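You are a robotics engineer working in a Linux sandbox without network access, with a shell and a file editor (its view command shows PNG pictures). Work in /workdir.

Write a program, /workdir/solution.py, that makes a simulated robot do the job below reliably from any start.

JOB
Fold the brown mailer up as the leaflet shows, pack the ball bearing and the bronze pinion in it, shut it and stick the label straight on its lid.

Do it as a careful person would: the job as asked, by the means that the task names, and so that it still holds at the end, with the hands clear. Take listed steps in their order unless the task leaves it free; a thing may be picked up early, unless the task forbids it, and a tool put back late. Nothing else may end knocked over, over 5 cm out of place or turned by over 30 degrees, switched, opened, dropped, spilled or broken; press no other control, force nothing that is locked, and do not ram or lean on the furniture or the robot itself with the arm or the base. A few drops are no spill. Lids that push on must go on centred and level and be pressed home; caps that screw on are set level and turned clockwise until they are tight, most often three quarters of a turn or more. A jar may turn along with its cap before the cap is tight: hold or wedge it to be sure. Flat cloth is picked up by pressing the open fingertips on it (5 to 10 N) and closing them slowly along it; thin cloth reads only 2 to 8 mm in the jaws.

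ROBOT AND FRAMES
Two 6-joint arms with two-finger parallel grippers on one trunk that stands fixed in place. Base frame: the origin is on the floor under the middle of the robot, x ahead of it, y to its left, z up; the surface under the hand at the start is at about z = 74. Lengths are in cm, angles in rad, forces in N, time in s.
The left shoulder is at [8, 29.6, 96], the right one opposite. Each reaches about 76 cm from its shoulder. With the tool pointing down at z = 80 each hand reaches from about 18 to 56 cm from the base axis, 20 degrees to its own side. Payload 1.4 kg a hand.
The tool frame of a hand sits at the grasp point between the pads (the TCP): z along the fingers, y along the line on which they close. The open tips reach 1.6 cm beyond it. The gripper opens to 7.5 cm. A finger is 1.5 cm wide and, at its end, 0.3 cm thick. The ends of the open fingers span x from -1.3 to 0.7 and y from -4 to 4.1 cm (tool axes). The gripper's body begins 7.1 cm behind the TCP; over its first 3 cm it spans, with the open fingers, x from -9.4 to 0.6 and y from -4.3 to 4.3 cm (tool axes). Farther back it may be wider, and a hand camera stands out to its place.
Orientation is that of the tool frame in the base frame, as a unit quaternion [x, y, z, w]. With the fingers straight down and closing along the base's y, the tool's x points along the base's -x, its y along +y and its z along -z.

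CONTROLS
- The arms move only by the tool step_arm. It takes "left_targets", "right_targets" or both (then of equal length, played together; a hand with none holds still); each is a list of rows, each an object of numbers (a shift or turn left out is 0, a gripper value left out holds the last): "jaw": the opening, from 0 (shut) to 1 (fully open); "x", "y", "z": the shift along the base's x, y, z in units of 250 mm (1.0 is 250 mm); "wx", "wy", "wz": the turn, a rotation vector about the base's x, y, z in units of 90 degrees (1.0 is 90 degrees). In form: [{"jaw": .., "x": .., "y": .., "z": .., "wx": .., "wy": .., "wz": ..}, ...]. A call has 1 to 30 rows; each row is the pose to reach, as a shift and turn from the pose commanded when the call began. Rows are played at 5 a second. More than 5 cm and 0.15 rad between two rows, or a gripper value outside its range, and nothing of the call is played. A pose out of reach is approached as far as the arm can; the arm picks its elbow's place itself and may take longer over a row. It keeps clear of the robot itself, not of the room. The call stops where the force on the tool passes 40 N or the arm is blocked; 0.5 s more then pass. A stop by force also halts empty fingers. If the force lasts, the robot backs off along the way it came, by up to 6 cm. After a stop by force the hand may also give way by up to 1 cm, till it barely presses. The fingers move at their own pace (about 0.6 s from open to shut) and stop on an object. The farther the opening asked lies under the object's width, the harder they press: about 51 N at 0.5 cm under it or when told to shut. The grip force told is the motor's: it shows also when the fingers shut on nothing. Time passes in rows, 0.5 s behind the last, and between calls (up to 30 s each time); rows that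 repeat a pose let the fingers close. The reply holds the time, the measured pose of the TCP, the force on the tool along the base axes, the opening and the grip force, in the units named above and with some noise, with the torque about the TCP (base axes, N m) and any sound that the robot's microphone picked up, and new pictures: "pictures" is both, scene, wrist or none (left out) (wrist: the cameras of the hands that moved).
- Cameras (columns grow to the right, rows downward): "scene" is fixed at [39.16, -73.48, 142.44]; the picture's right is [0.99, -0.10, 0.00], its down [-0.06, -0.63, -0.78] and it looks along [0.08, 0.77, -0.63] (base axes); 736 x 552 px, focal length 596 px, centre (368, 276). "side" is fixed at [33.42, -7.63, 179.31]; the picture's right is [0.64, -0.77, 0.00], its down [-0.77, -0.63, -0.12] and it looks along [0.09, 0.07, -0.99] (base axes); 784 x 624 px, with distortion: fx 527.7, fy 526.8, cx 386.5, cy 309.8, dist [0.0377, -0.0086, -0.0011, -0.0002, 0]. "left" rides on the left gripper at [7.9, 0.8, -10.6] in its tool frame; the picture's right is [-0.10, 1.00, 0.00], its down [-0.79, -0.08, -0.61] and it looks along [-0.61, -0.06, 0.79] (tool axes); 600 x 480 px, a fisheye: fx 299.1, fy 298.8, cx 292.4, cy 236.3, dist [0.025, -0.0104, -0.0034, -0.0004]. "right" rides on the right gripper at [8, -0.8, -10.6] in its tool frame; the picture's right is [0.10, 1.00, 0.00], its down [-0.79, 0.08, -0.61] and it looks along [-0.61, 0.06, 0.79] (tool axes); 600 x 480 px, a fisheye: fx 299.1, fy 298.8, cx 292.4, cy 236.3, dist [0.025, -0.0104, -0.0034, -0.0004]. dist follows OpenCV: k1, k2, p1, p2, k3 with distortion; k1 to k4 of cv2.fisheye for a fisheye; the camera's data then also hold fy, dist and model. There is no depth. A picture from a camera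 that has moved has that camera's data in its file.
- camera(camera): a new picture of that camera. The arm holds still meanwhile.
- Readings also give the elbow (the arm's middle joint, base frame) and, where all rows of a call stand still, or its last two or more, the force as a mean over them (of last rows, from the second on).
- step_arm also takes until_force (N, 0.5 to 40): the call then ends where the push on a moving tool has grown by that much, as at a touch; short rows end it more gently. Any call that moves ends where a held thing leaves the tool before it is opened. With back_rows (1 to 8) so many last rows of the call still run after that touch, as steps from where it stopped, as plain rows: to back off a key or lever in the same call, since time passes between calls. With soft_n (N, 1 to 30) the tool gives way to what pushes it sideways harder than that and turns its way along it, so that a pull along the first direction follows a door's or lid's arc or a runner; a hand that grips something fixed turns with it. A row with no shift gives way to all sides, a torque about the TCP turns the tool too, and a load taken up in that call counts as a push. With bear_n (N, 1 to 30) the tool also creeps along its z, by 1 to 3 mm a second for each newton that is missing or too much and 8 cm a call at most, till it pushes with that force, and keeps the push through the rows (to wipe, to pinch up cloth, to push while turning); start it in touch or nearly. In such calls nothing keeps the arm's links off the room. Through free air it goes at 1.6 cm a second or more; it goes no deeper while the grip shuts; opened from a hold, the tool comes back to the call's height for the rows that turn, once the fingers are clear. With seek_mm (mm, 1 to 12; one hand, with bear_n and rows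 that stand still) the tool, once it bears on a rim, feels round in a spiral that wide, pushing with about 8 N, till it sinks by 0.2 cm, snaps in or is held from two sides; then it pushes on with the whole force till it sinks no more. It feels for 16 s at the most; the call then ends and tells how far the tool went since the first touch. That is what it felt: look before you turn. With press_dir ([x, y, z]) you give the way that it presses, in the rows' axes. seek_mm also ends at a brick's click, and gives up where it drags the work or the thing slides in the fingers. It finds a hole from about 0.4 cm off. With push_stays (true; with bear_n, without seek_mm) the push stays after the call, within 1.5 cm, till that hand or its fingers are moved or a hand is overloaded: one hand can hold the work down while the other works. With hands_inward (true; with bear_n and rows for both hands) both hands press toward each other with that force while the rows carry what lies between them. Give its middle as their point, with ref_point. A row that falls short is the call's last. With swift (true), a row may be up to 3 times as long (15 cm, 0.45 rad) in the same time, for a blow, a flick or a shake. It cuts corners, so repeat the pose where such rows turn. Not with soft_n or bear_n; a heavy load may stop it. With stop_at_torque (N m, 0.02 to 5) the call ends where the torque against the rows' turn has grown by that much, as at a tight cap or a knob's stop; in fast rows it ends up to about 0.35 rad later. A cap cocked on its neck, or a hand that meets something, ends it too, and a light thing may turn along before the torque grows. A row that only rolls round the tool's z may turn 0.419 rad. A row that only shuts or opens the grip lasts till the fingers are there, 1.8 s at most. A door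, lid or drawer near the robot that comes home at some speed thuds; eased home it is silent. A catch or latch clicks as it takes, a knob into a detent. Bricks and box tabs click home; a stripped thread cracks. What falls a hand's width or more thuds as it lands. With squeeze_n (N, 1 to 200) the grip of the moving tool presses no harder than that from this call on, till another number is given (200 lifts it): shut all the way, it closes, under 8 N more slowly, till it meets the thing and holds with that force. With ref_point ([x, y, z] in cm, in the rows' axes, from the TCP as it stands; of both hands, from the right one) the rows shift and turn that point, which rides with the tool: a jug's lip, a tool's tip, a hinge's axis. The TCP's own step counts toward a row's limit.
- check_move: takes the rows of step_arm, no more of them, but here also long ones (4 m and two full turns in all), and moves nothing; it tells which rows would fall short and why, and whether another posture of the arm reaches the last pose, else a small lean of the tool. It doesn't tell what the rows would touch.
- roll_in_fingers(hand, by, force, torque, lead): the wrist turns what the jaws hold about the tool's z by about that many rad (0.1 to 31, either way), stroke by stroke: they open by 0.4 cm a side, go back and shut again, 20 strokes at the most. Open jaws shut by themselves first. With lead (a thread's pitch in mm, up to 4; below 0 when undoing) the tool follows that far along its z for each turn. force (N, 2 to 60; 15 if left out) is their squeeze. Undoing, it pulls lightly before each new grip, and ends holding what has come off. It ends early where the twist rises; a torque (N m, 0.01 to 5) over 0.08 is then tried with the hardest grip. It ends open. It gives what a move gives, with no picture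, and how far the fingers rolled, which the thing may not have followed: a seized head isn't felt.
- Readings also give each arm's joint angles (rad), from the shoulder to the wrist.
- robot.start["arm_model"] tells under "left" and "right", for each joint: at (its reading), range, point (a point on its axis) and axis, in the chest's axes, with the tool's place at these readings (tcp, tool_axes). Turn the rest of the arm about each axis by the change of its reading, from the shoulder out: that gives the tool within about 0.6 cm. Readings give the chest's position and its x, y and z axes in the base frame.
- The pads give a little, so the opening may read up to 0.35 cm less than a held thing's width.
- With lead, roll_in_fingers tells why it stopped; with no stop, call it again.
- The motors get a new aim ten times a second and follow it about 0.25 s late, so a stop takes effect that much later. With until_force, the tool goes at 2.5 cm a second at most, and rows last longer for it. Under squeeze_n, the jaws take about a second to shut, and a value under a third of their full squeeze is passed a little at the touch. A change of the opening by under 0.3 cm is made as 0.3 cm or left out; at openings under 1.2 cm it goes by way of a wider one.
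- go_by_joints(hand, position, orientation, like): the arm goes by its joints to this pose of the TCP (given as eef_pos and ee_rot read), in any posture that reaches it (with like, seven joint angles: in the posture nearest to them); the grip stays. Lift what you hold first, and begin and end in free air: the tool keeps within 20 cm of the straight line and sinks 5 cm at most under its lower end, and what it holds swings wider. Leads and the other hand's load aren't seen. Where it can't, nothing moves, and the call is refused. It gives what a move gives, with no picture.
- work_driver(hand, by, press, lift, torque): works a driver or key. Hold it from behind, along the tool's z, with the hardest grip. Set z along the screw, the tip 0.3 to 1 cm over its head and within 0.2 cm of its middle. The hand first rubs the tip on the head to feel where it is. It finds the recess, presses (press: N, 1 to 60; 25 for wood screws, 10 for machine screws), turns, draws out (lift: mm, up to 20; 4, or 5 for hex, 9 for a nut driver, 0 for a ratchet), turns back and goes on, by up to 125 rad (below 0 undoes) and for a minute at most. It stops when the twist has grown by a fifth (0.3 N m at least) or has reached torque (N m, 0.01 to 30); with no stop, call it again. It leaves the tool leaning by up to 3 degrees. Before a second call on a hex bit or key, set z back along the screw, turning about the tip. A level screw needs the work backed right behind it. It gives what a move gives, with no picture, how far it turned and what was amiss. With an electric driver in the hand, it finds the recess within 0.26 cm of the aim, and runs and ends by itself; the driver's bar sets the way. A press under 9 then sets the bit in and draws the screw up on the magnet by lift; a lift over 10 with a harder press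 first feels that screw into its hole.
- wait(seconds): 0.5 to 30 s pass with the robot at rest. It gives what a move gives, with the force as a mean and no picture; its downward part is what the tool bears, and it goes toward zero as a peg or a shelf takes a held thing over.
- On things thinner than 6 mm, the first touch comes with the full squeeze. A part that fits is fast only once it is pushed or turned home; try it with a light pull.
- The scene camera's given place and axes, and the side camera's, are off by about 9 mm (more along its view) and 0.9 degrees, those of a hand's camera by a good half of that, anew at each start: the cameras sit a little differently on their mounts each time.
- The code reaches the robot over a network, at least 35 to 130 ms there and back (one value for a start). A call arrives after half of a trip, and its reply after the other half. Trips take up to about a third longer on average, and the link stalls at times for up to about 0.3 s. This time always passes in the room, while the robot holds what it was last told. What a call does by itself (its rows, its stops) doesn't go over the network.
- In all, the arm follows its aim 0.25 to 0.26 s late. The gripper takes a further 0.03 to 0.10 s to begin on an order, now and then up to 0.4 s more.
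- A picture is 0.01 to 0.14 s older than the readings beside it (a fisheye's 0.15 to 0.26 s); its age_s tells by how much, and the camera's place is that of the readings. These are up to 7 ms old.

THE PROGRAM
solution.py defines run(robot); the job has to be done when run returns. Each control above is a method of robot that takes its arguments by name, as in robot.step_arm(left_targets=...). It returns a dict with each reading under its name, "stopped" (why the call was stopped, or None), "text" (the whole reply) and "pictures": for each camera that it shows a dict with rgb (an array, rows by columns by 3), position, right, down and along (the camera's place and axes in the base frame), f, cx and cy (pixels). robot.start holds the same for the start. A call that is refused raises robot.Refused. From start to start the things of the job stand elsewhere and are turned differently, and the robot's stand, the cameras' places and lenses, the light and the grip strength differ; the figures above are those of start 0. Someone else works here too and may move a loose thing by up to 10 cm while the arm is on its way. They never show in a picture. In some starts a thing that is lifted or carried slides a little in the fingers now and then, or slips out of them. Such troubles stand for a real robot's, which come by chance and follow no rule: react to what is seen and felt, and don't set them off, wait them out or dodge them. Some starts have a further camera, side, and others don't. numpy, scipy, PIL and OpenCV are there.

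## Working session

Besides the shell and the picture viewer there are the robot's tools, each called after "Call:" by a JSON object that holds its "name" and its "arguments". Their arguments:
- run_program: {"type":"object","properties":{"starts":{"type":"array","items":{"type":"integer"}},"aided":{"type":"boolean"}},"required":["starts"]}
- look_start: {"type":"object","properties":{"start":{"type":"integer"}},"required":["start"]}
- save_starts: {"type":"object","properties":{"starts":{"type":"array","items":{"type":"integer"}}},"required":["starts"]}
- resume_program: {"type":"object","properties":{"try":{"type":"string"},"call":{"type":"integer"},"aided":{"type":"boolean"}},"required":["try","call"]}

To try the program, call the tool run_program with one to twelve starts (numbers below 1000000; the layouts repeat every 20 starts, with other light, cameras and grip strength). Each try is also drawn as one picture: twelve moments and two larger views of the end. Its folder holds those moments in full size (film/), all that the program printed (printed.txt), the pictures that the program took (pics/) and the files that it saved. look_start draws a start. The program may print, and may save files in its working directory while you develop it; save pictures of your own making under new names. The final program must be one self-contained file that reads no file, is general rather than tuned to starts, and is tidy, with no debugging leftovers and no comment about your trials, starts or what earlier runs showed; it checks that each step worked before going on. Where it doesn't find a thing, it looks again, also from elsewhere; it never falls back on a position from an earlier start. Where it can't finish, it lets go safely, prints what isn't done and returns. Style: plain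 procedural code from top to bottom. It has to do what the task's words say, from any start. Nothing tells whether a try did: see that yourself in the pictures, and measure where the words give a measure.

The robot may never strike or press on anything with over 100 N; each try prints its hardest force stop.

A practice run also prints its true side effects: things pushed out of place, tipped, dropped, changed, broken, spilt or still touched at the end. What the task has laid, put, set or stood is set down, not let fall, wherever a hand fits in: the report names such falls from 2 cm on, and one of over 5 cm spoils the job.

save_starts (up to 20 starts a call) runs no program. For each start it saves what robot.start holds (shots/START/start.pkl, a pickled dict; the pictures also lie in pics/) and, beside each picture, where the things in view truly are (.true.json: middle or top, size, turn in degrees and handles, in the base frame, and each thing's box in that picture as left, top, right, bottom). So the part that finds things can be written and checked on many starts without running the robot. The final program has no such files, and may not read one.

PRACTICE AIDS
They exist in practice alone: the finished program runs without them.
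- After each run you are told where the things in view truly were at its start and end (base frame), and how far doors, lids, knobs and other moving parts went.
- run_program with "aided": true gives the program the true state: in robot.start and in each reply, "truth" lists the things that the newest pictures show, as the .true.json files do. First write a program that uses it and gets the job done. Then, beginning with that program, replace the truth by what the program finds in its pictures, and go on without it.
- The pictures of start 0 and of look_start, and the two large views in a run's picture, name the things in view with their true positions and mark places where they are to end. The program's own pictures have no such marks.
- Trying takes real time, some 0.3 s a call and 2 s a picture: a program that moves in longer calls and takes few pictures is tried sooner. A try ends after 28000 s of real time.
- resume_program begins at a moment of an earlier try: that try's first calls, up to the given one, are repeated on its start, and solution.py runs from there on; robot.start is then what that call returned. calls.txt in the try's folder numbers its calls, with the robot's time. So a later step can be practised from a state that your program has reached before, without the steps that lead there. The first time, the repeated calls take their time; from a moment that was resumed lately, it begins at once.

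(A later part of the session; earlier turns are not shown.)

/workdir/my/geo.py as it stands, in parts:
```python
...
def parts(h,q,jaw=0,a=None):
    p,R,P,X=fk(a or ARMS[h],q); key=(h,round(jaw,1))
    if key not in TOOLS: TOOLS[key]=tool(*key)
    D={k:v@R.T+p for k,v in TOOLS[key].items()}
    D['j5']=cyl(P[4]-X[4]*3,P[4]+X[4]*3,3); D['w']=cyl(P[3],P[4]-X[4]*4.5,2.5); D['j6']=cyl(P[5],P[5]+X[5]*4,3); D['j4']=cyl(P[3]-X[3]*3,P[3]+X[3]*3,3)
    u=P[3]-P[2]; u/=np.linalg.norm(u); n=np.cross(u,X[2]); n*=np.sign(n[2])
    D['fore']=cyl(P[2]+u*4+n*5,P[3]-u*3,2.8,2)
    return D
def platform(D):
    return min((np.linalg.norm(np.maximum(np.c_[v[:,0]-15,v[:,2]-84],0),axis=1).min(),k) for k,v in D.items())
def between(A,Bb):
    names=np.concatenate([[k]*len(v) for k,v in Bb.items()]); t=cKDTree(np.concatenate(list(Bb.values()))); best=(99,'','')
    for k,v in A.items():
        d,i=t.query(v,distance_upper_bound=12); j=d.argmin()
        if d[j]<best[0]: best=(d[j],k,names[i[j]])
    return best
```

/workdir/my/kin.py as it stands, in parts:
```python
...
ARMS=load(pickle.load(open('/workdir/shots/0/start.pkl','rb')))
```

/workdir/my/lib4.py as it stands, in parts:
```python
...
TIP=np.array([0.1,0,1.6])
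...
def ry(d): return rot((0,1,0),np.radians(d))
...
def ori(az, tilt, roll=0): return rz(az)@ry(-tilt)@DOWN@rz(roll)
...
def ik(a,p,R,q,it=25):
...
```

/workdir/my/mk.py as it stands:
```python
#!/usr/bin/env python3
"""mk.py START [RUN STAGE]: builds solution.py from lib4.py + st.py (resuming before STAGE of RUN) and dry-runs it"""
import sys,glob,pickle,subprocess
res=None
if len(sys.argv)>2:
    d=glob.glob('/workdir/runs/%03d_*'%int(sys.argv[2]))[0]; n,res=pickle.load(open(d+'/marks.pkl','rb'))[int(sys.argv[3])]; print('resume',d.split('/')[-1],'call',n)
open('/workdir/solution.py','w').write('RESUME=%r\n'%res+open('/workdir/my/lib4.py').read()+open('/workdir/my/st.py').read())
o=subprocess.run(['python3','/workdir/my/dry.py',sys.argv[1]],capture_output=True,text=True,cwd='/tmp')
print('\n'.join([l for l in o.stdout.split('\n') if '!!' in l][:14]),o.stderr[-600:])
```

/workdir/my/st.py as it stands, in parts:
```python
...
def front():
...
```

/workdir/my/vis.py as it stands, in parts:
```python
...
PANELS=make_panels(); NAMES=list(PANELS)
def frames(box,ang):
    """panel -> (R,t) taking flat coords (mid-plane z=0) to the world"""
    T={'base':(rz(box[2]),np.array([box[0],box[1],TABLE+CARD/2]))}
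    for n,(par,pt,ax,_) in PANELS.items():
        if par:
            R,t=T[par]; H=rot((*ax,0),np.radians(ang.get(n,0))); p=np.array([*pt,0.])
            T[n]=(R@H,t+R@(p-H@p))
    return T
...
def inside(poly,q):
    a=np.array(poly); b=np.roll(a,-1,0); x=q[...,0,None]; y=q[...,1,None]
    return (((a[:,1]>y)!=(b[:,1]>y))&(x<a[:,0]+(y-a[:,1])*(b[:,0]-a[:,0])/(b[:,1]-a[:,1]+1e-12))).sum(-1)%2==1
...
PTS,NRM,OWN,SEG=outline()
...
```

Call:
{"name": "run_program", "arguments": {"starts": [2], "aided": true}}

```text
start 2: the program ran to its end; ended at 76 s after 28 calls; force stops 0; side effects: rp box is still touched; picture: runs/025_start2/film.png
truly, at the start (base frame, cm): brown mailer middle [43.0, -0.7, 74.1], turned -83.0 degrees; ball bearing middle [45.4, 35.4, 76.0], turned -93.0 degrees; brown mailer inside top [43.4, -0.7, 74.3], turned -83.0 degrees; bronze pinion middle [55.4, 35.0, 76.0], turned -93.0 degrees; label middle [47.3, -33.3, 81.5], turned -70.0 degrees; brown mailer right front ear middle [35.6, -13.3, 74.1], turned to -0.0 degrees (shut 90.0, open 0.0); brown mailer front wall middle [34.1, -1.8, 74.1], turned to 0.0 degrees (shut 90.0, open 0.0); brown mailer right outer wall middle [44.4, -13.0, 74.1], turned to -0.0 degrees (shut 90.0, open 0.0); brown mailer right wall top middle [44.8, -16.4, 74.1], turned to 0.0 degrees (shut 90.0, open 0.0); brown mailer right inner wall middle [45.2, -19.7, 74.1], turned to 0.0 degrees (shut 90.0, open 0.0); brown mailer left front ear middle [32.9, 9.8, 74.1], turned to -0.0 degrees (shut 90.0, open 0.0); brown mailer right back ear middle [53.1, -11.2, 74.1], turned to 0.0 degrees (shut 90.0, open 0.0); brown mailer back wall middle [51.9, 0.3, 74.1], turned to -0.0 degrees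 (shut 90.0, open 0.0); brown mailer left outer wall middle [41.5, 11.6, 74.1], turned to -0.0 degrees (shut 90.0, open 0.0); label feeder middle [51.5, -31.7, 77.7], turned -70.0 degrees; brown mailer left wall top middle [41.1, 15.0, 74.1], turned to 0.0 degrees (shut 90.0, open 0.0)
truly, at the end (base frame, cm): brown mailer middle [37.1, 0.1, 74.1], turned -89.0 degrees; ball bearing middle [45.4, 35.4, 76.0], turned -93.0 degrees; brown mailer inside top [37.5, 0.2, 74.3], turned -89.0 degrees; bronze pinion middle [55.4, 35.0, 76.0], turned -93.0 degrees; label middle [47.3, -33.3, 81.5], turned -70.0 degrees; brown mailer right front ear middle [31.3, -11.6, 77.1], turned to 1.1 degrees (shut 90.0, open 0.0); brown mailer front wall middle [31.0, 0.0, 77.2], turned to 85.5 degrees (shut 90.0, open 0.0); brown mailer back wall middle [46.0, 0.4, 74.9], turned to 13.4 degrees (shut 90.0, open 0.0); brown mailer left outer wall middle [36.8, 12.5, 74.2], turned to 0.3 degrees (shut 90.0, open 0.0); brown mailer left front ear middle [30.7, 11.6, 77.1], turned to 0.6 degrees (shut 90.0, open 0.0); brown mailer right outer wall middle [37.4, -12.2, 74.2], turned to 0.0 degrees (shut 90.0, open 0.0); brown mailer left back ear middle [45.6, 12.0, 74.8], turned to 0.0 degrees (shut 90.0, open 0.0); brown mailer right wall top middle [37.5, -15.6, 74.2], turned to 1.2 degrees (shut 90.0, open 0.0); brown mailer left wall top middle [36.7, 15.9, 74.2], turned to 1.1 degrees (shut 90.0, open 0.0); brown mailer right inner wall middle [37.6, -19.0, 74.2], turned to -0.0 degrees (shut 90.0, open 0.0); brown mailer left inner wall middle [36.7, 19.3, 74.3], turned to -0.0 degrees (shut 90.0, open 0.0)
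truly, parts that move: brown mailer right front ear turns from 90 (shut) to 0 (open) degrees: -0 at the start, -68.4 to 14.1 on the way, 1.1 at the end; brown mailer front wall turns from 90 (shut) to 0 (open) degrees: 0 at the start, 0 to 159.2 on the way, 85.5 at the end; brown mailer right outer wall turns from 90 (shut) to 0 (open) degrees: -0 at the start, -3 to 2 on the way, 0 at the end; brown mailer right wall top turns from 90 (shut) to 0 (open) degrees: 0 at the start, 0 to 2.6 on the way, 1.2 at the end; brown mailer right inner wall turns from 90 (shut) to 0 (open) degrees: 0 at the start, 0 to 0 on the way, -0 at the end; brown mailer left front ear turns from 90 (shut) to 0 (open) degrees: -0 at the start, -68.4 to 14 on the way, 0.6 at the end; brown mailer right back ear turns from 90 (shut) to 0 (open) degrees: 0 at the start, 0 to 0 on the way, 0 at the end; brown mailer back wall turns from 90 (shut) to 0 (open) degrees: -0 at the start, -0 to 42.8 on the way, 13.4 at the end
   TRUE [43.0, -0.7, 74.1] 7 t0 
== 0 drag 37.2 0 0 @ 0
   TRUE [37.0, 0.0, 74.2] 2 t0 
== 1 front @ 6
9 l [-2.4  4.5 12.7] got [-2.3  4.6 12.7] F [-1.8, 0.1, -2.0] 7.5
   TRUE [38.7, 0.1, 78.2] 1 t43 B=43 F=6 ro=2 lo=2 
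   TRUE [37.2, 0.1, 75.5] 1 t13 B=13 F=1 lo=2 ro=2 
   TRUE [37.0, 0.1, 74.1] 1 t0 F=4 B=13 ro=1 lo=1 
14 l [2.6 4.5 1.1] got [1.4 4.6 1.7] F [-1.7, 2.7, 23.7] 7.5
   TRUE [37.0, 0.1, 74.1] 1 t0 F=159 lfe=-68 B=13 rfe=-68 
   TRUE [37.0, 0.1, 74.1] 1 t0 B=13 F=85 lfe=-36 rfe=-36 
== 2 frontear 1 @ 15
   TRUE [37.0, 0.1, 74.1] 1 t0 lfe=-36 B=13 F=85 rfe=-36 
17 l [-4.8  6.2  3.1] got [-7.4 10.4  2.5] F [-5.0, 12.3, 8.4] 4.26
   TRUE [37.1, 0.1, 74.2] 1 t1 lfe=14 F=107 B=13 lo=-2 lt=2 ro=1 rfe=-35 
18 l [-6.2  6.2  3.2] got [-6.4  6.6  3.1] F [1.2, -0.5, -0.4]
   TRUE [37.1, 0.1, 74.1] 1 t0 lfe=1 F=94 B=13 ro=1 lt=1 rfe=-35 
   TRUE [37.1, 0.1, 74.1] 1 t0 lfe=1 B=13 F=85 ro=1 lt=1 rfe=-35 
== 3 frontear -1 @ 20
   TRUE [37.1, 0.1, 74.1] 1 t0 rfe=-35 F=85 B=13 lfe=1 lt=1 
25 r [-4.8 -6.2  3.1] got [ -7.2 -10.6   2.5] F [-4.6, -13.3, 9.0] 4.26
   TRUE [37.1, 0.1, 74.3] 1 t1 rfe=14 F=108 ro=-3 B=13 rt=3 lo=1 lfe=1 lt=1 
26 r [-6.2 -6.2  3.2] got [-6.3 -6.7  3.1] F [1.2, -0.3, -0.7]
   TRUE [37.1, 0.2, 74.1] 1 t0 rfe=1 F=94 B=13 lo=1 lfe=1 rt=1 lt=1 
   TRUE [37.1, 0.1, 74.1] 1 t0 rfe=1 F=86 B=13 lfe=1 rt=1 lt=1
```

```bash
cd /workdir
cat > my/srch.py <<'E'
from geo import *
import vis
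def cloud(ang,box=(37,0,0),skip=()):
    T=vis.frames(box,ang); P=[];N=[]
    g=np.stack(np.meshgrid(np.arange(-12,29.1,.6),np.arange(-22,22.1,.6)),-1).reshape(-1,2)
    for i,n in enumerate(vis.NAMES):
        if n in skip: continue
        q=np.r_[g[vis.inside(vis.PANELS[n][3],g)],vis.PTS[vis.OWN==i]]; P.append(np.c_[q,0*q[:,0]]@T[n][0].T+T[n][1]); N+=[n]*len(q)
    return cKDTree(np.concatenate(P)),np.array(N)
MIR=np.diag([1.,-1,1]); TIP=np.array([.1,0,1.6])
def place(h,p,R,jaw=0,side=0,x0=37):
    p=np.array(p,float)-R[:,1]*side*3.75*jaw
    if h=='right': p,R=MIR@p,MIR@R@MIR
    p=p+[x0,0,74]; a=ARMS[h]; q0=a['at'].copy(); q0[0]=.7 if h=='left' else -.7; q0[5]=0; q0[4]=1.57
    q,e=ik(a,p-R@TIP,R,q0)
    return q,e,parts(h,q,jaw,a)
def clear(D,C,fingers=None):
    out=[]
    for k,v in D.items():
        if k in('fm','fp'):
            if fingers is None: continue
            v=v[np.linalg.norm(v-v[:6].mean(0),axis=1)>fingers]
        d,i=C[0].query(v,distance_upper_bound=8); j=d.argmin(); out.append((min(d[j],8),k+'-'+(C[1][i[j]] if d[j]<8 else '')))
        if k not in('fm','fp'): out.append((np.where(v[:,0]>27,v[:,2]-74,9).min(),k+'-table'))
    x=platform(D); out.append((x[0]-1.5,x[1]+'-platform'))
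    return min(out)
def rate(R,steps,fingers=None):
    """steps: (p,jaw,side,cloud,other parts or None), for the left hand"""
    w=(9,'')
    for p,jaw,side,C,O in steps:
        q,e,D=place('left',p,R,jaw,side); m=np.degrees(np.abs(q-ARMS['left']['rng'].T).min())
        if e>.1: return (-1,'reach')
        w=min(w,clear(D,C,fingers),(m/4,'joint'))
        if O is not None: x=between(D,O); w=min(w,(x[0]-.5,x[1]+'-other '+x[2]))
        if w[0]<.5: break
    return w
def search(steps,az,tilt,roll,n=6,fingers=None,ok=lambda R:True):
    res=sorted(((rate(ori(a,t,r),steps,fingers),a,t,r) for a in az for t in tilt for r in roll if ok(ori(a,t,r))),reverse=True)
    for w,*o in res[:n]: print(o,round(w[0],1),w[1])
def cs(t): return np.cos(np.radians(t)),np.sin(np.radians(t))
E
cat > my/t9.py <<'E'
from srch import *
A=dict(F=86,lfe=-36,rfe=-36)
print('holder on base, lid up'); C=cloud({**A,'B':103})
search([((0,1,.3),0,0,C,None)],range(-90,1,15),(20,30,40),range(-90,91,30),fingers=4)
print('pinch F'); C=cloud({**A,'F':88,'B':75})
for phi in (10,20,30):
  for s in (1,-1): print(phi,s,rate(ori(0,2,90*s)@ry(-phi*s),[((-6,1,3),.6,0,C,None)]))
print('lid pusher')
O=place('right',(0,1,.3),ori(-45,35,30))[2]
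st=[((5.9+18.3*cs(t)[0]+1.2*cs(t)[1],5.5,18.3*cs(t)[1]-1.2*cs(t)[0]),0,0,cloud({**A,'B':t}),O) for t in (13,45,75,103)]
search(st,range(-100,-44,15),(40,50,60,70),(-90,-45,0,45,90))
E
cd my; time python3 t9.py
```

```text
holder on base, lid up
[0, 40, 0] 0.7 fp-LID
[0, 20, 90] 0.5 plate-F
[-60, 40, 30] 0.4 plate-F
[-45, 20, 60] 0.3 j5-tuck
[-30, 20, 60] 0.3 j5-tuck
[-45, 30, 30] 0.3 plate-F
pinch F
10 1 (np.float64(4.676342256335728), 'plate-F')
10 -1 (-1, 'reach')
20 1 (np.float64(4.230425382168402), 'plate-F')
20 -1 (-1, 'reach')
30 1 (np.float64(3.5604553610837475), 'plate-F')
30 -1 (-1, 'reach')
lid pusher
[-70, 40, 0] 3.8 plate-tuck
[-55, 40, 0] 3.6 plate-tuck
[-55, 40, -45] 3.5 plate-lw
[-70, 50, -45] 3.4 plate-lw
[-55, 50, 0] 3.2 cam-table
[-70, 50, 0] 3.2 cam-table
real	0m3.573s
user	0m3.548s
sys	0m0.120s
```

```bash
cd /workdir; ls; ls my runs
```

```text
my
pics
runs
shots
solution.py
start0
my:
a.png
b.png
body.py
body_pinch.py
dry.py
geo.py
kin.py
lib0.py
lib1.py
lib2.py
lib3.py
lib4.py
mk.py
mk.sh
mont.py
rec_007.pkl
sc_0.png
sc_12.png
sc_16.png
sc_4.png
sc_8.png
srch.py
st.py
t1.py
t2.py
t3.py
t4.py
t5.py
t6.py
t7.py
t8.py
t9.py
tmpl.npy
tmpl.py
vis.py

runs:
002_start2
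003_start2
004_start2
005_start2
006_start2
007_start2
008_start2
009_start16
009_start19
009_start7
010_start2
011_start2
012_start2
013_start2
014_start2
015_start2
016_start2
017_start2
018_start2
019_start2
020_start2
021_start2
022_start2
023_start2
024_start2
025_start2
```

```bash
cd /workdir/my; cat lib4.py; echo ------; cat st.py; echo -----; cat mk.py
```

```text
import numpy as np, cv2, json, time, pickle
from scipy.spatial.transform import Rotation as Rot
np.set_printoptions(precision=2, suppress=True, linewidth=200)
DOWN = np.diag([-1.0, 1.0, -1.0]); J=[0,1,3,4,5,6]; HANDS=('left','right')
S = {}; ARM={}
TIP=np.array([0.1,0,1.6])
FRICTION=np.radians([.25,.75,.57,.48,.42,.36]); PLAY=np.radians([.3,0,0,0,0,0.]); CAL2=dict(left=[0,1.85,-1.95,2.05,1.7,-.75],right=[-.35,1.2,-1.25,2.1,1.35,.75])
def rot(a, t):
    K = np.array([[0,-a[2],a[1]],[a[2],0,-a[0]],[-a[1],a[0],0]])
    return np.eye(3)+np.sin(t)*K+(1-np.cos(t))*K@K
def rz(d): return rot((0,0,1),np.radians(d))
def ry(d): return rot((0,1,0),np.radians(d))
def rx(d): return rot((1,0,0),np.radians(d))
def logm(R): return Rot.from_matrix(R).as_rotvec()
def ori(az, tilt, roll=0): return rz(az)@ry(-tilt)@DOWN@rz(roll)
def fk(a,q):
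    R=np.eye(3); t=np.zeros(3); P=[];X=[]
    for i in range(6):
        P.append(R@a['pt'][i]+t); X.append(R@a['ax'][i])
        Ri=rot(a['ax'][i],q[i]-a['at'][i]); t=t+R@(a['pt'][i]-Ri@a['pt'][i]); R=R@Ri
    return R@a['tcp']+t, R@a['R'], np.array(P), np.array(X)
def ik(a,p,R,q,it=25):
    for _ in range(it):
        pp,RR,P,X=fk(a,q)
        e=np.r_[p-pp,20*logm(R@RR.T)]
        if np.linalg.norm(e)<5e-3: break
        Jm=np.vstack([np.cross(X,pp-P).T,20*X.T])
        d=np.linalg.solve(Jm.T@Jm+.3*np.eye(6),Jm.T@e); d*=min(1,.4/np.abs(d).max())
        q=np.clip(q+d,a['rng'][:,0]+.06,a['rng'][:,1]-.06)
    return q,np.linalg.norm(e)
KP=np.array([80,80,80,10,10,10.])
def give(a,q,F):
    p,R,P,X=fk(a,q); return (np.cross(X,p+R@a['tip']-P)@F[:3]+X@F[3:])/100/KP
def readq(h,r=None): return np.array((r or S['last'])[h+'_joint angles'])[J]
class Count:
    def __init__(s,r): s.r=r; s.start=r.start
    def __getattr__(s,n):
        def f(**k): S['calls']+=1; return getattr(s.r,n)(**k)
        return f
def stages(robot,cal,todo):
    if RESUME:
        st=pickle.loads(RESUME); ARM.update(st['ARM']); S.update(st['S']); S.update(robot=Count(robot),last=robot.start,log=[],track=[])
        if S.get('dry'): robot.put({h:ARM[h]['cmd'] for h in HANDS},{h:ARM[h].get('jaw',1) for h in HANDS})
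    else: init(robot,cal); S['stage']=0
    marks={}
    try:
        for i,f in enumerate(todo):
            if i<S['stage']: continue
            print('==',i,f[0].__name__,*f[1:],'@',S['calls']); f[0](*f[1:]); S['stage']=i+1
            marks[i+1]=(S['calls'],pickle.dumps(dict(ARM=ARM,S={k:S[k] for k in('box','true','calls','n','stage','ang')})))
    finally:
        if not S.get('dry'): pickle.dump(marks,open('marks.pkl','wb')); dump()
def init(robot,cal=None):
    S['robot'] = Count(robot); S['calls']=0; st=S['last'] = robot.start; S['n']=0; S['ang'] = {}; S['log']=[]; S['track']=[]
    for h in HANDS:
        m=st['arm_model'][h]; c=np.array(st['chest position']); ax=np.array(m['axis'])[J]
        a=ARM[h]=dict(at=np.array(m['at'])[J],rng=np.array(m['range'])[J],pt=np.array(m['point'])[J]+c,ax=ax/np.linalg.norm(ax,axis=1)[:,None],tcp=np.array(m['tcp'])+c,R=Rot.from_matrix(np.array(m['tool_axes']).T).as_matrix())
        a['off']=np.radians(cal[h]) if cal else np.zeros(6); a['tip']=TIP; sync(h)
    see(st, True)
def sync(h):
    a=ARM[h]; a['cmd']=readq(h); a['aim']=a['cmd']+a['off']; a['way']=np.zeros(6); a['F']=np.zeros(6)
SHORT={'front wall':'F','back wall':'B','left front ear':'lfe','right front ear':'rfe','left back ear':'lbe','right back ear':'rbe','left outer wall':'lo','left wall top':'lt','left inner wall':'li','right outer wall':'ro','right wall top':'rt','right inner wall':'ri','lid':'LID','left lid wing':'lw','right lid wing':'rw','tuck flap':'tuck'}
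def see(r, setbox=False):
    T = {t['name']: t for t in r.get('truth', [])}
    S['T']=T
    if not T: return
    s=''
    if 'brown mailer' in T:
        m=T['brown mailer']; S['true']=(np.array(m['centre'][:2]+[74.0]), m['yaw']+90)
        if setbox: S['box']=S['true']
        s=f"{m['centre']} {m['yaw']+90:.0f} t{m['tilt']} "
    for n,t in T.items():
        if 'now' in t and n[13:] in SHORT:
            S['ang'][SHORT[n[13:]]]=t['now']
            if abs(t['now'])>0.5: s+=f"{SHORT[n[13:]]}={t['now']:.0f} "
    if S.get('say',1): print('   TRUE',s)
def B(u,v,z): return S['box'][0]+rz(S['box'][1])@np.array([u,v,z],float)
def BO(az,tilt,roll=0): return rz(S['box'][1])@ori(az,tilt,roll)
def tobox(p): return rz(-S['box'][1])@(p-S['box'][0])
def tipat(h,q):
    p,R,_,_=fk(ARM[h],q); return p+R@ARM[h]['tip'],R
def tipnow(h): return tipat(h,readq(h)+ARM[h]['off']-ARM[h]['way']*PLAY)
def go(left=None, right=None, step=3.0, turn=0.11, hold=0, quiet=False, **kw):
    """each hand: list of (tip point, R or None, jaw or None) way points, or one of them"""
    tg = {h: ([t] if isinstance(t,tuple) else t) for h, t in (('left', left), ('right', right)) if t is not None}
    K=max(len(t) for t in tg.values()); seq={h:[] for h in tg}
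    cur={h:tipat(h,ARM[h]['aim'])+(ARM[h]['F'],) for h in tg}; qs={h:(ARM[h]['aim'],ARM[h]['way']) for h in tg}
    for k in range(K):
        n=1; nxt={}
        for h,t in tg.items():
            w=tuple(t[min(k,len(t)-1)])+(None,None,None); p=np.array(w[0],float); R=cur[h][1] if w[1] is None else w[1]
            F=np.zeros(6) if w[3] is None else np.r_[w[3],0,0,0.][:6]; nxt[h]=(p,R,w[2],F); n=max(n,int(np.ceil(np.linalg.norm((F-cur[h][2])[:3])/5)))
            n=max(n,int(np.ceil(np.linalg.norm(p-cur[h][0])/step-1e-2)),int(np.ceil(np.linalg.norm(logm(R@cur[h][1].T))/turn)))
        for h in tg:
            a=ARM[h]; (p0,R0,F0),(p,R,j,F)=cur[h],nxt[h]; w=logm(R@R0.T)
            for i in range(1,n+1):
                Ri=Rot.from_rotvec(w*i/n).as_matrix()@R0
                q,e=ik(a,p0+(p-p0)*i/n-Ri@a['tip'],Ri,qs[h][0])
                if e>.2 and i==n: print('!! IK',h,tobox(p),round(e,1),np.degrees(q).round())
                way=np.clip(qs[h][1]+(q-qs[h][0])/np.radians(.4),-1,1); qs[h]=(q,way)
                ji=j if j is None or not S.get('ramp') or a.get('jaw') is None else a['jaw']+(j-a['jaw'])*i/n
                seq[h].append((q,way,q-a['off']+way*(FRICTION+PLAY)+give(a,q,F0+(F-F0)*i/n),ji))
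            cur[h]=(p,R,F)
            if j is not None: a['jaw']=j
    fine={h:[] for h in tg}; prev={h:ARM[h]['cmd'] for h in tg}
    for i in range(len(next(iter(seq.values())))):
        n=1
        for h in tg:
            p0,R0,_,_=fk(ARM[h],prev[h]); p,R,_,_=fk(ARM[h],seq[h][i][2])
            n=max(n,int(np.ceil(np.linalg.norm(p-p0)/4.3)),int(np.ceil(np.linalg.norm(logm(R@R0.T))/.135)))
        for h in tg:
            q,way,c,j=seq[h][i]; fine[h]+=[(q,way,prev[h]+(c-prev[h])*(k+1)/n,j) for k in range(n)]; prev[h]=c
    seq=fine
    for h in tg: seq[h]+=[seq[h][-1]]*hold
    N=len(next(iter(seq.values()))); pics=kw.pop('pictures',None)
    for b in range(0,N,30):
        arg={}
        for h in tg:
            p0,R0,_,_=fk(ARM[h],ARM[h]['cmd']); rows=[]
            for q,way,c,j in seq[h][b:b+30]:
                p,R,_,_=fk(ARM[h],c)
                row=dict(zip(('x','y','z','wx','wy','wz'),map(float,np.r_[(p-p0)/25,logm(R@R0.T)/(np.pi/2)])))
                if j is not None: row['jaw']=float(j)
                rows.append(row)
            arg[h+'_targets']=rows
        if pics and b+30>=N: arg['pictures']=pics
        r=S['robot'].step_arm(**arg,**kw); S['last']=r; S['n']+=1
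        odd=[f'{k}: {v}' for k,v in r.items() if isinstance(v,str) and k not in('text',)]
        short=r['stopped'] or any('reach' in k or 'short' in str(v) for k,v in r.items() if k!='text' and isinstance(v,str))
        for h in tg:
            a=ARM[h]
            if short: sync(h)
            else:
                a['aim'],a['way'],a['cmd'],_=seq[h][min(b+30,N)-1]; a['F']=cur[h][2]; S['track'].append((h,a['cmd'],a['way'],readq(h),r[h+'_force'],r[h+'_ft_torque']))
        if short: break
    if short and S.get('strict',1) and not kw.get('until_force'): print(odd); raise SystemExit
    for h in tg:
        p,R=tipnow(h)
        if (quiet is not True and quiet!=1 and quiet!=h) or short: print(S['calls'],h[0],tobox(cur[h][0]).round(1),'got',tobox(p).round(1),'F',r[h+'_force'],*([r[h+'_ft_torque']] if S.get('torque') else []),*([r[h+'_width']] if r[h+'_width'] else []),*odd)
    if r['pictures']: see(r); keep(r)
    return r
def keep(r):
    S['log'].append({**{k:v for k,v in r.items() if k!='text'},'way':{h:ARM[h]['way'] for h in HANDS}})
def snap(*cams):
    for c in cams:
        r=S['robot'].camera(camera=c); S['n']+=1; see(r); keep({**S['last'],**r})
    return r
def dump():
    pickle.dump(dict(start=S['robot'].start,log=S['log'],track=S['track']),open('log.pkl','wb'))
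MIR=np.diag([1.,-1,1])
def cs(t): return np.cos(np.radians(t)),np.sin(np.radians(t))
def W(k,p,R,jaw=0,side=0,F=(0,0,0),M=(0,0,0)):
    """way point in the box frame, written for the left hand and mirrored for k=-1; side picks the fingertip that goes to p"""
    p,F,M=(np.array(x,float) for x in(p,F,M)); d=R[:,1]*side*3.75*jaw; p=p-d; M=M+np.cross(d,F)
    if k<0: p,F,M,R=MIR@p,MIR@F,-MIR@M,MIR@R@MIR
    Z=rz(S['box'][1]); return (S['box'][0]+Z@p,Z@R,jaw,np.r_[Z@F,Z@M])
def G(k,own=None,other=None,**kw):
    kw.setdefault('quiet',1)
    return go(**{('left' if k>0 else 'right'):own,('right' if k>0 else 'left'):other},**kw)
def FR(t,phi=0): return ori(0,90-t,90)@ry(-phi)
def rebox(): 
    if not S.get('dry'): S['box']=S['true']
def hold(k,u,v,n=25,R=ori(-90,38,-90)): return [W(k,(u,v,2.5),R),W(k,(u,v,.3),R),W(k,(u,v,.1),R,F=(0,0,-n))]
def unhold(k,u,v,z=3,R=ori(-90,38,-90)): return [W(k,(u,v,.3),R),W(k,(u,v,z),R)]
------
def drag(x,y,yaw,n=9,mu=.55):
    R=ori(-75,20,-75)
    def both(z,F=(0,0,0)): return dict(own=W(1,(0,9,z),R,F=F),other=W(-1,(0,9,z),R,F=F))
    G(1,**both(5)); G(1,**both(.3)); a=both(0,(0,0,-n)); G(1,**a,hold=1)
    S['box']=(np.array([x,y,74.]),yaw); b=both(0); path={}
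    for h in a:
        d=b[h][0]-a[h][0]; F=d/np.linalg.norm(d)*mu*n+[0,0,-n]; path[h]=[(a[h][0],None,0,F),(b[h][0],b[h][1],0,F)]
    G(1,**path,step=.6,hold=1); G(1,**both(0)); G(1,**both(5),pictures='scene'); rebox()
def front():
    v=4.5; R=FR(60)
    G(1,W(1,(-12.6,v,6),R,1,-1),hold(-1,8.3,1.5)[0])
    G(1,[W(1,(-12.6,v,-1.5),R,1,-1),W(1,(-11.2,v,-1.5),R,1,-1)],hold(-1,8.3,1.5,20)[1:])
    def big(t,k=1):
        c,s=cs(t); f=k*np.interp(t,[0,8],[1.5,2]); return W(1,np.array([5.9-17.7*c,v,17.7*s])+R[:,2]*2,R,1,-1,(f*s+1.3*c,0,f*c-1.3*s))
    G(1,[big(t) for t in np.arange(0,46,5)],hold=1,pictures='scene',quiet='right')
    G(1,[big(t,.3) for t in np.arange(40,-1,-5)]+[W(1,(-11.4,v,-1.5),R,1,-1)],hold=1,pictures='scene')
    G(1,None,unhold(-1,8.3,1.5,4)+[W(-1,(1.3,1.5,4),ori(-90,38,-90))]+hold(-1,1.3,1.5,27),pictures='scene'); rebox()
    def arc(t,k=1):
        c,s=cs(t); R=FR(np.interp(t,[60,120],[60,80]),np.interp(t,[20,55],[0,28]))
        f=k*np.interp(t,[0,10,60,120,180],[3,5,5.5,4.5,4.5]); rad=k*np.interp(t,[0,40,90,130,180],[2,0,0,2,0])
        p=np.array([-5.9-6.1*c,v,6.1*s])+FR(60)[:,2]*np.interp(t,[0,60],[1.8,1.3]) if t<60 else (-5.9-4.8*c-.3*s,v,4.8*s+.15-.3*c)
        return W(1,p,R,1,-1,(f*s+rad*c,0,f*c-rad*s))
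    G(1,[W(1,(-12.6,v,-1.5),R,1,-1),W(1,(-11.2,v,-1.5),R,1,-1)]+[arc(x) for x in np.arange(0,181,5)])
    G(1,arc(180,3),hold=2,pictures='scene',quiet=0)
    G(1,[arc(t,0) for t in np.arange(170,69,-10)]+[W(1,(-9,v,9),FR(85,25),0)],pictures='scene'); rebox()
def frontear(k):
    R=FR(88,25); z=3.2
    if k<0: G(k,unhold(-1,1.3,1.5,9)+[W(k,(-5,12,10),R)],W(1,(0,10,10),ori(-90,38,-90))); G(k,None,[W(1,(1.3,1.5,9),ori(-90,38,-90))]+hold(1,1.3,1.5,20))
    def at(u,v,f=(0,0,0)):
        return W(k,(u,v,z),R,max(0,u+7.0)/7.5,1,f)
    G(k,[W(k,(-10,9.5,8.5),R),at(-10,9.5)],pictures='scene')
    G(k,[at(-9,11,(1,1,0)),at(-7,12,(1.5,0,0)),at(-5,12,(1.5,0,0)),at(-3.3,11.3,(1,-1,0)),at(-2.7,9.5,(0,-1.5,0)),at(-2.7,6.2,(-.5,-1.5,0))],step=.7,hold=1,pictures='both',quiet=0)
    G(k,[at(-4.5,6.2),W(k,(-6.2,6.2,z),R,0)],step=.5,hold=3,pictures='both',quiet=0)
    G(k,[at(-4.5,6.2),at(-2.7,6.2),at(-2.7,9),at(-2.7,11)],step=1,hold=1); G(k,W(k,(-2.7,11,9),R,.55,1),pictures='scene')
def run(robot):
    S['ramp']=1
    stages(robot,CAL2,[(drag,37.2,0,0),(front,),(frontear,1),(frontear,-1)])
-----
#!/usr/bin/env python3
"""mk.py START [RUN STAGE]: builds solution.py from lib4.py + st.py (resuming before STAGE of RUN) and dry-runs it"""
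import sys,glob,pickle,subprocess
res=None
if len(sys.argv)>2:
    d=glob.glob('/workdir/runs/%03d_*'%int(sys.argv[2]))[0]; n,res=pickle.load(open(d+'/marks.pkl','rb'))[int(sys.argv[3])]; print('resume',d.split('/')[-1],'call',n)
open('/workdir/solution.py','w').write('RESUME=%r\n'%res+open('/workdir/my/lib4.py').read()+open('/workdir/my/st.py').read())
o=subprocess.run(['python3','/workdir/my/dry.py',sys.argv[1]],capture_output=True,text=True,cwd='/tmp')
print('\n'.join([l for l in o.stdout.split('\n') if '!!' in l][:14]),o.stderr[-600:])
```

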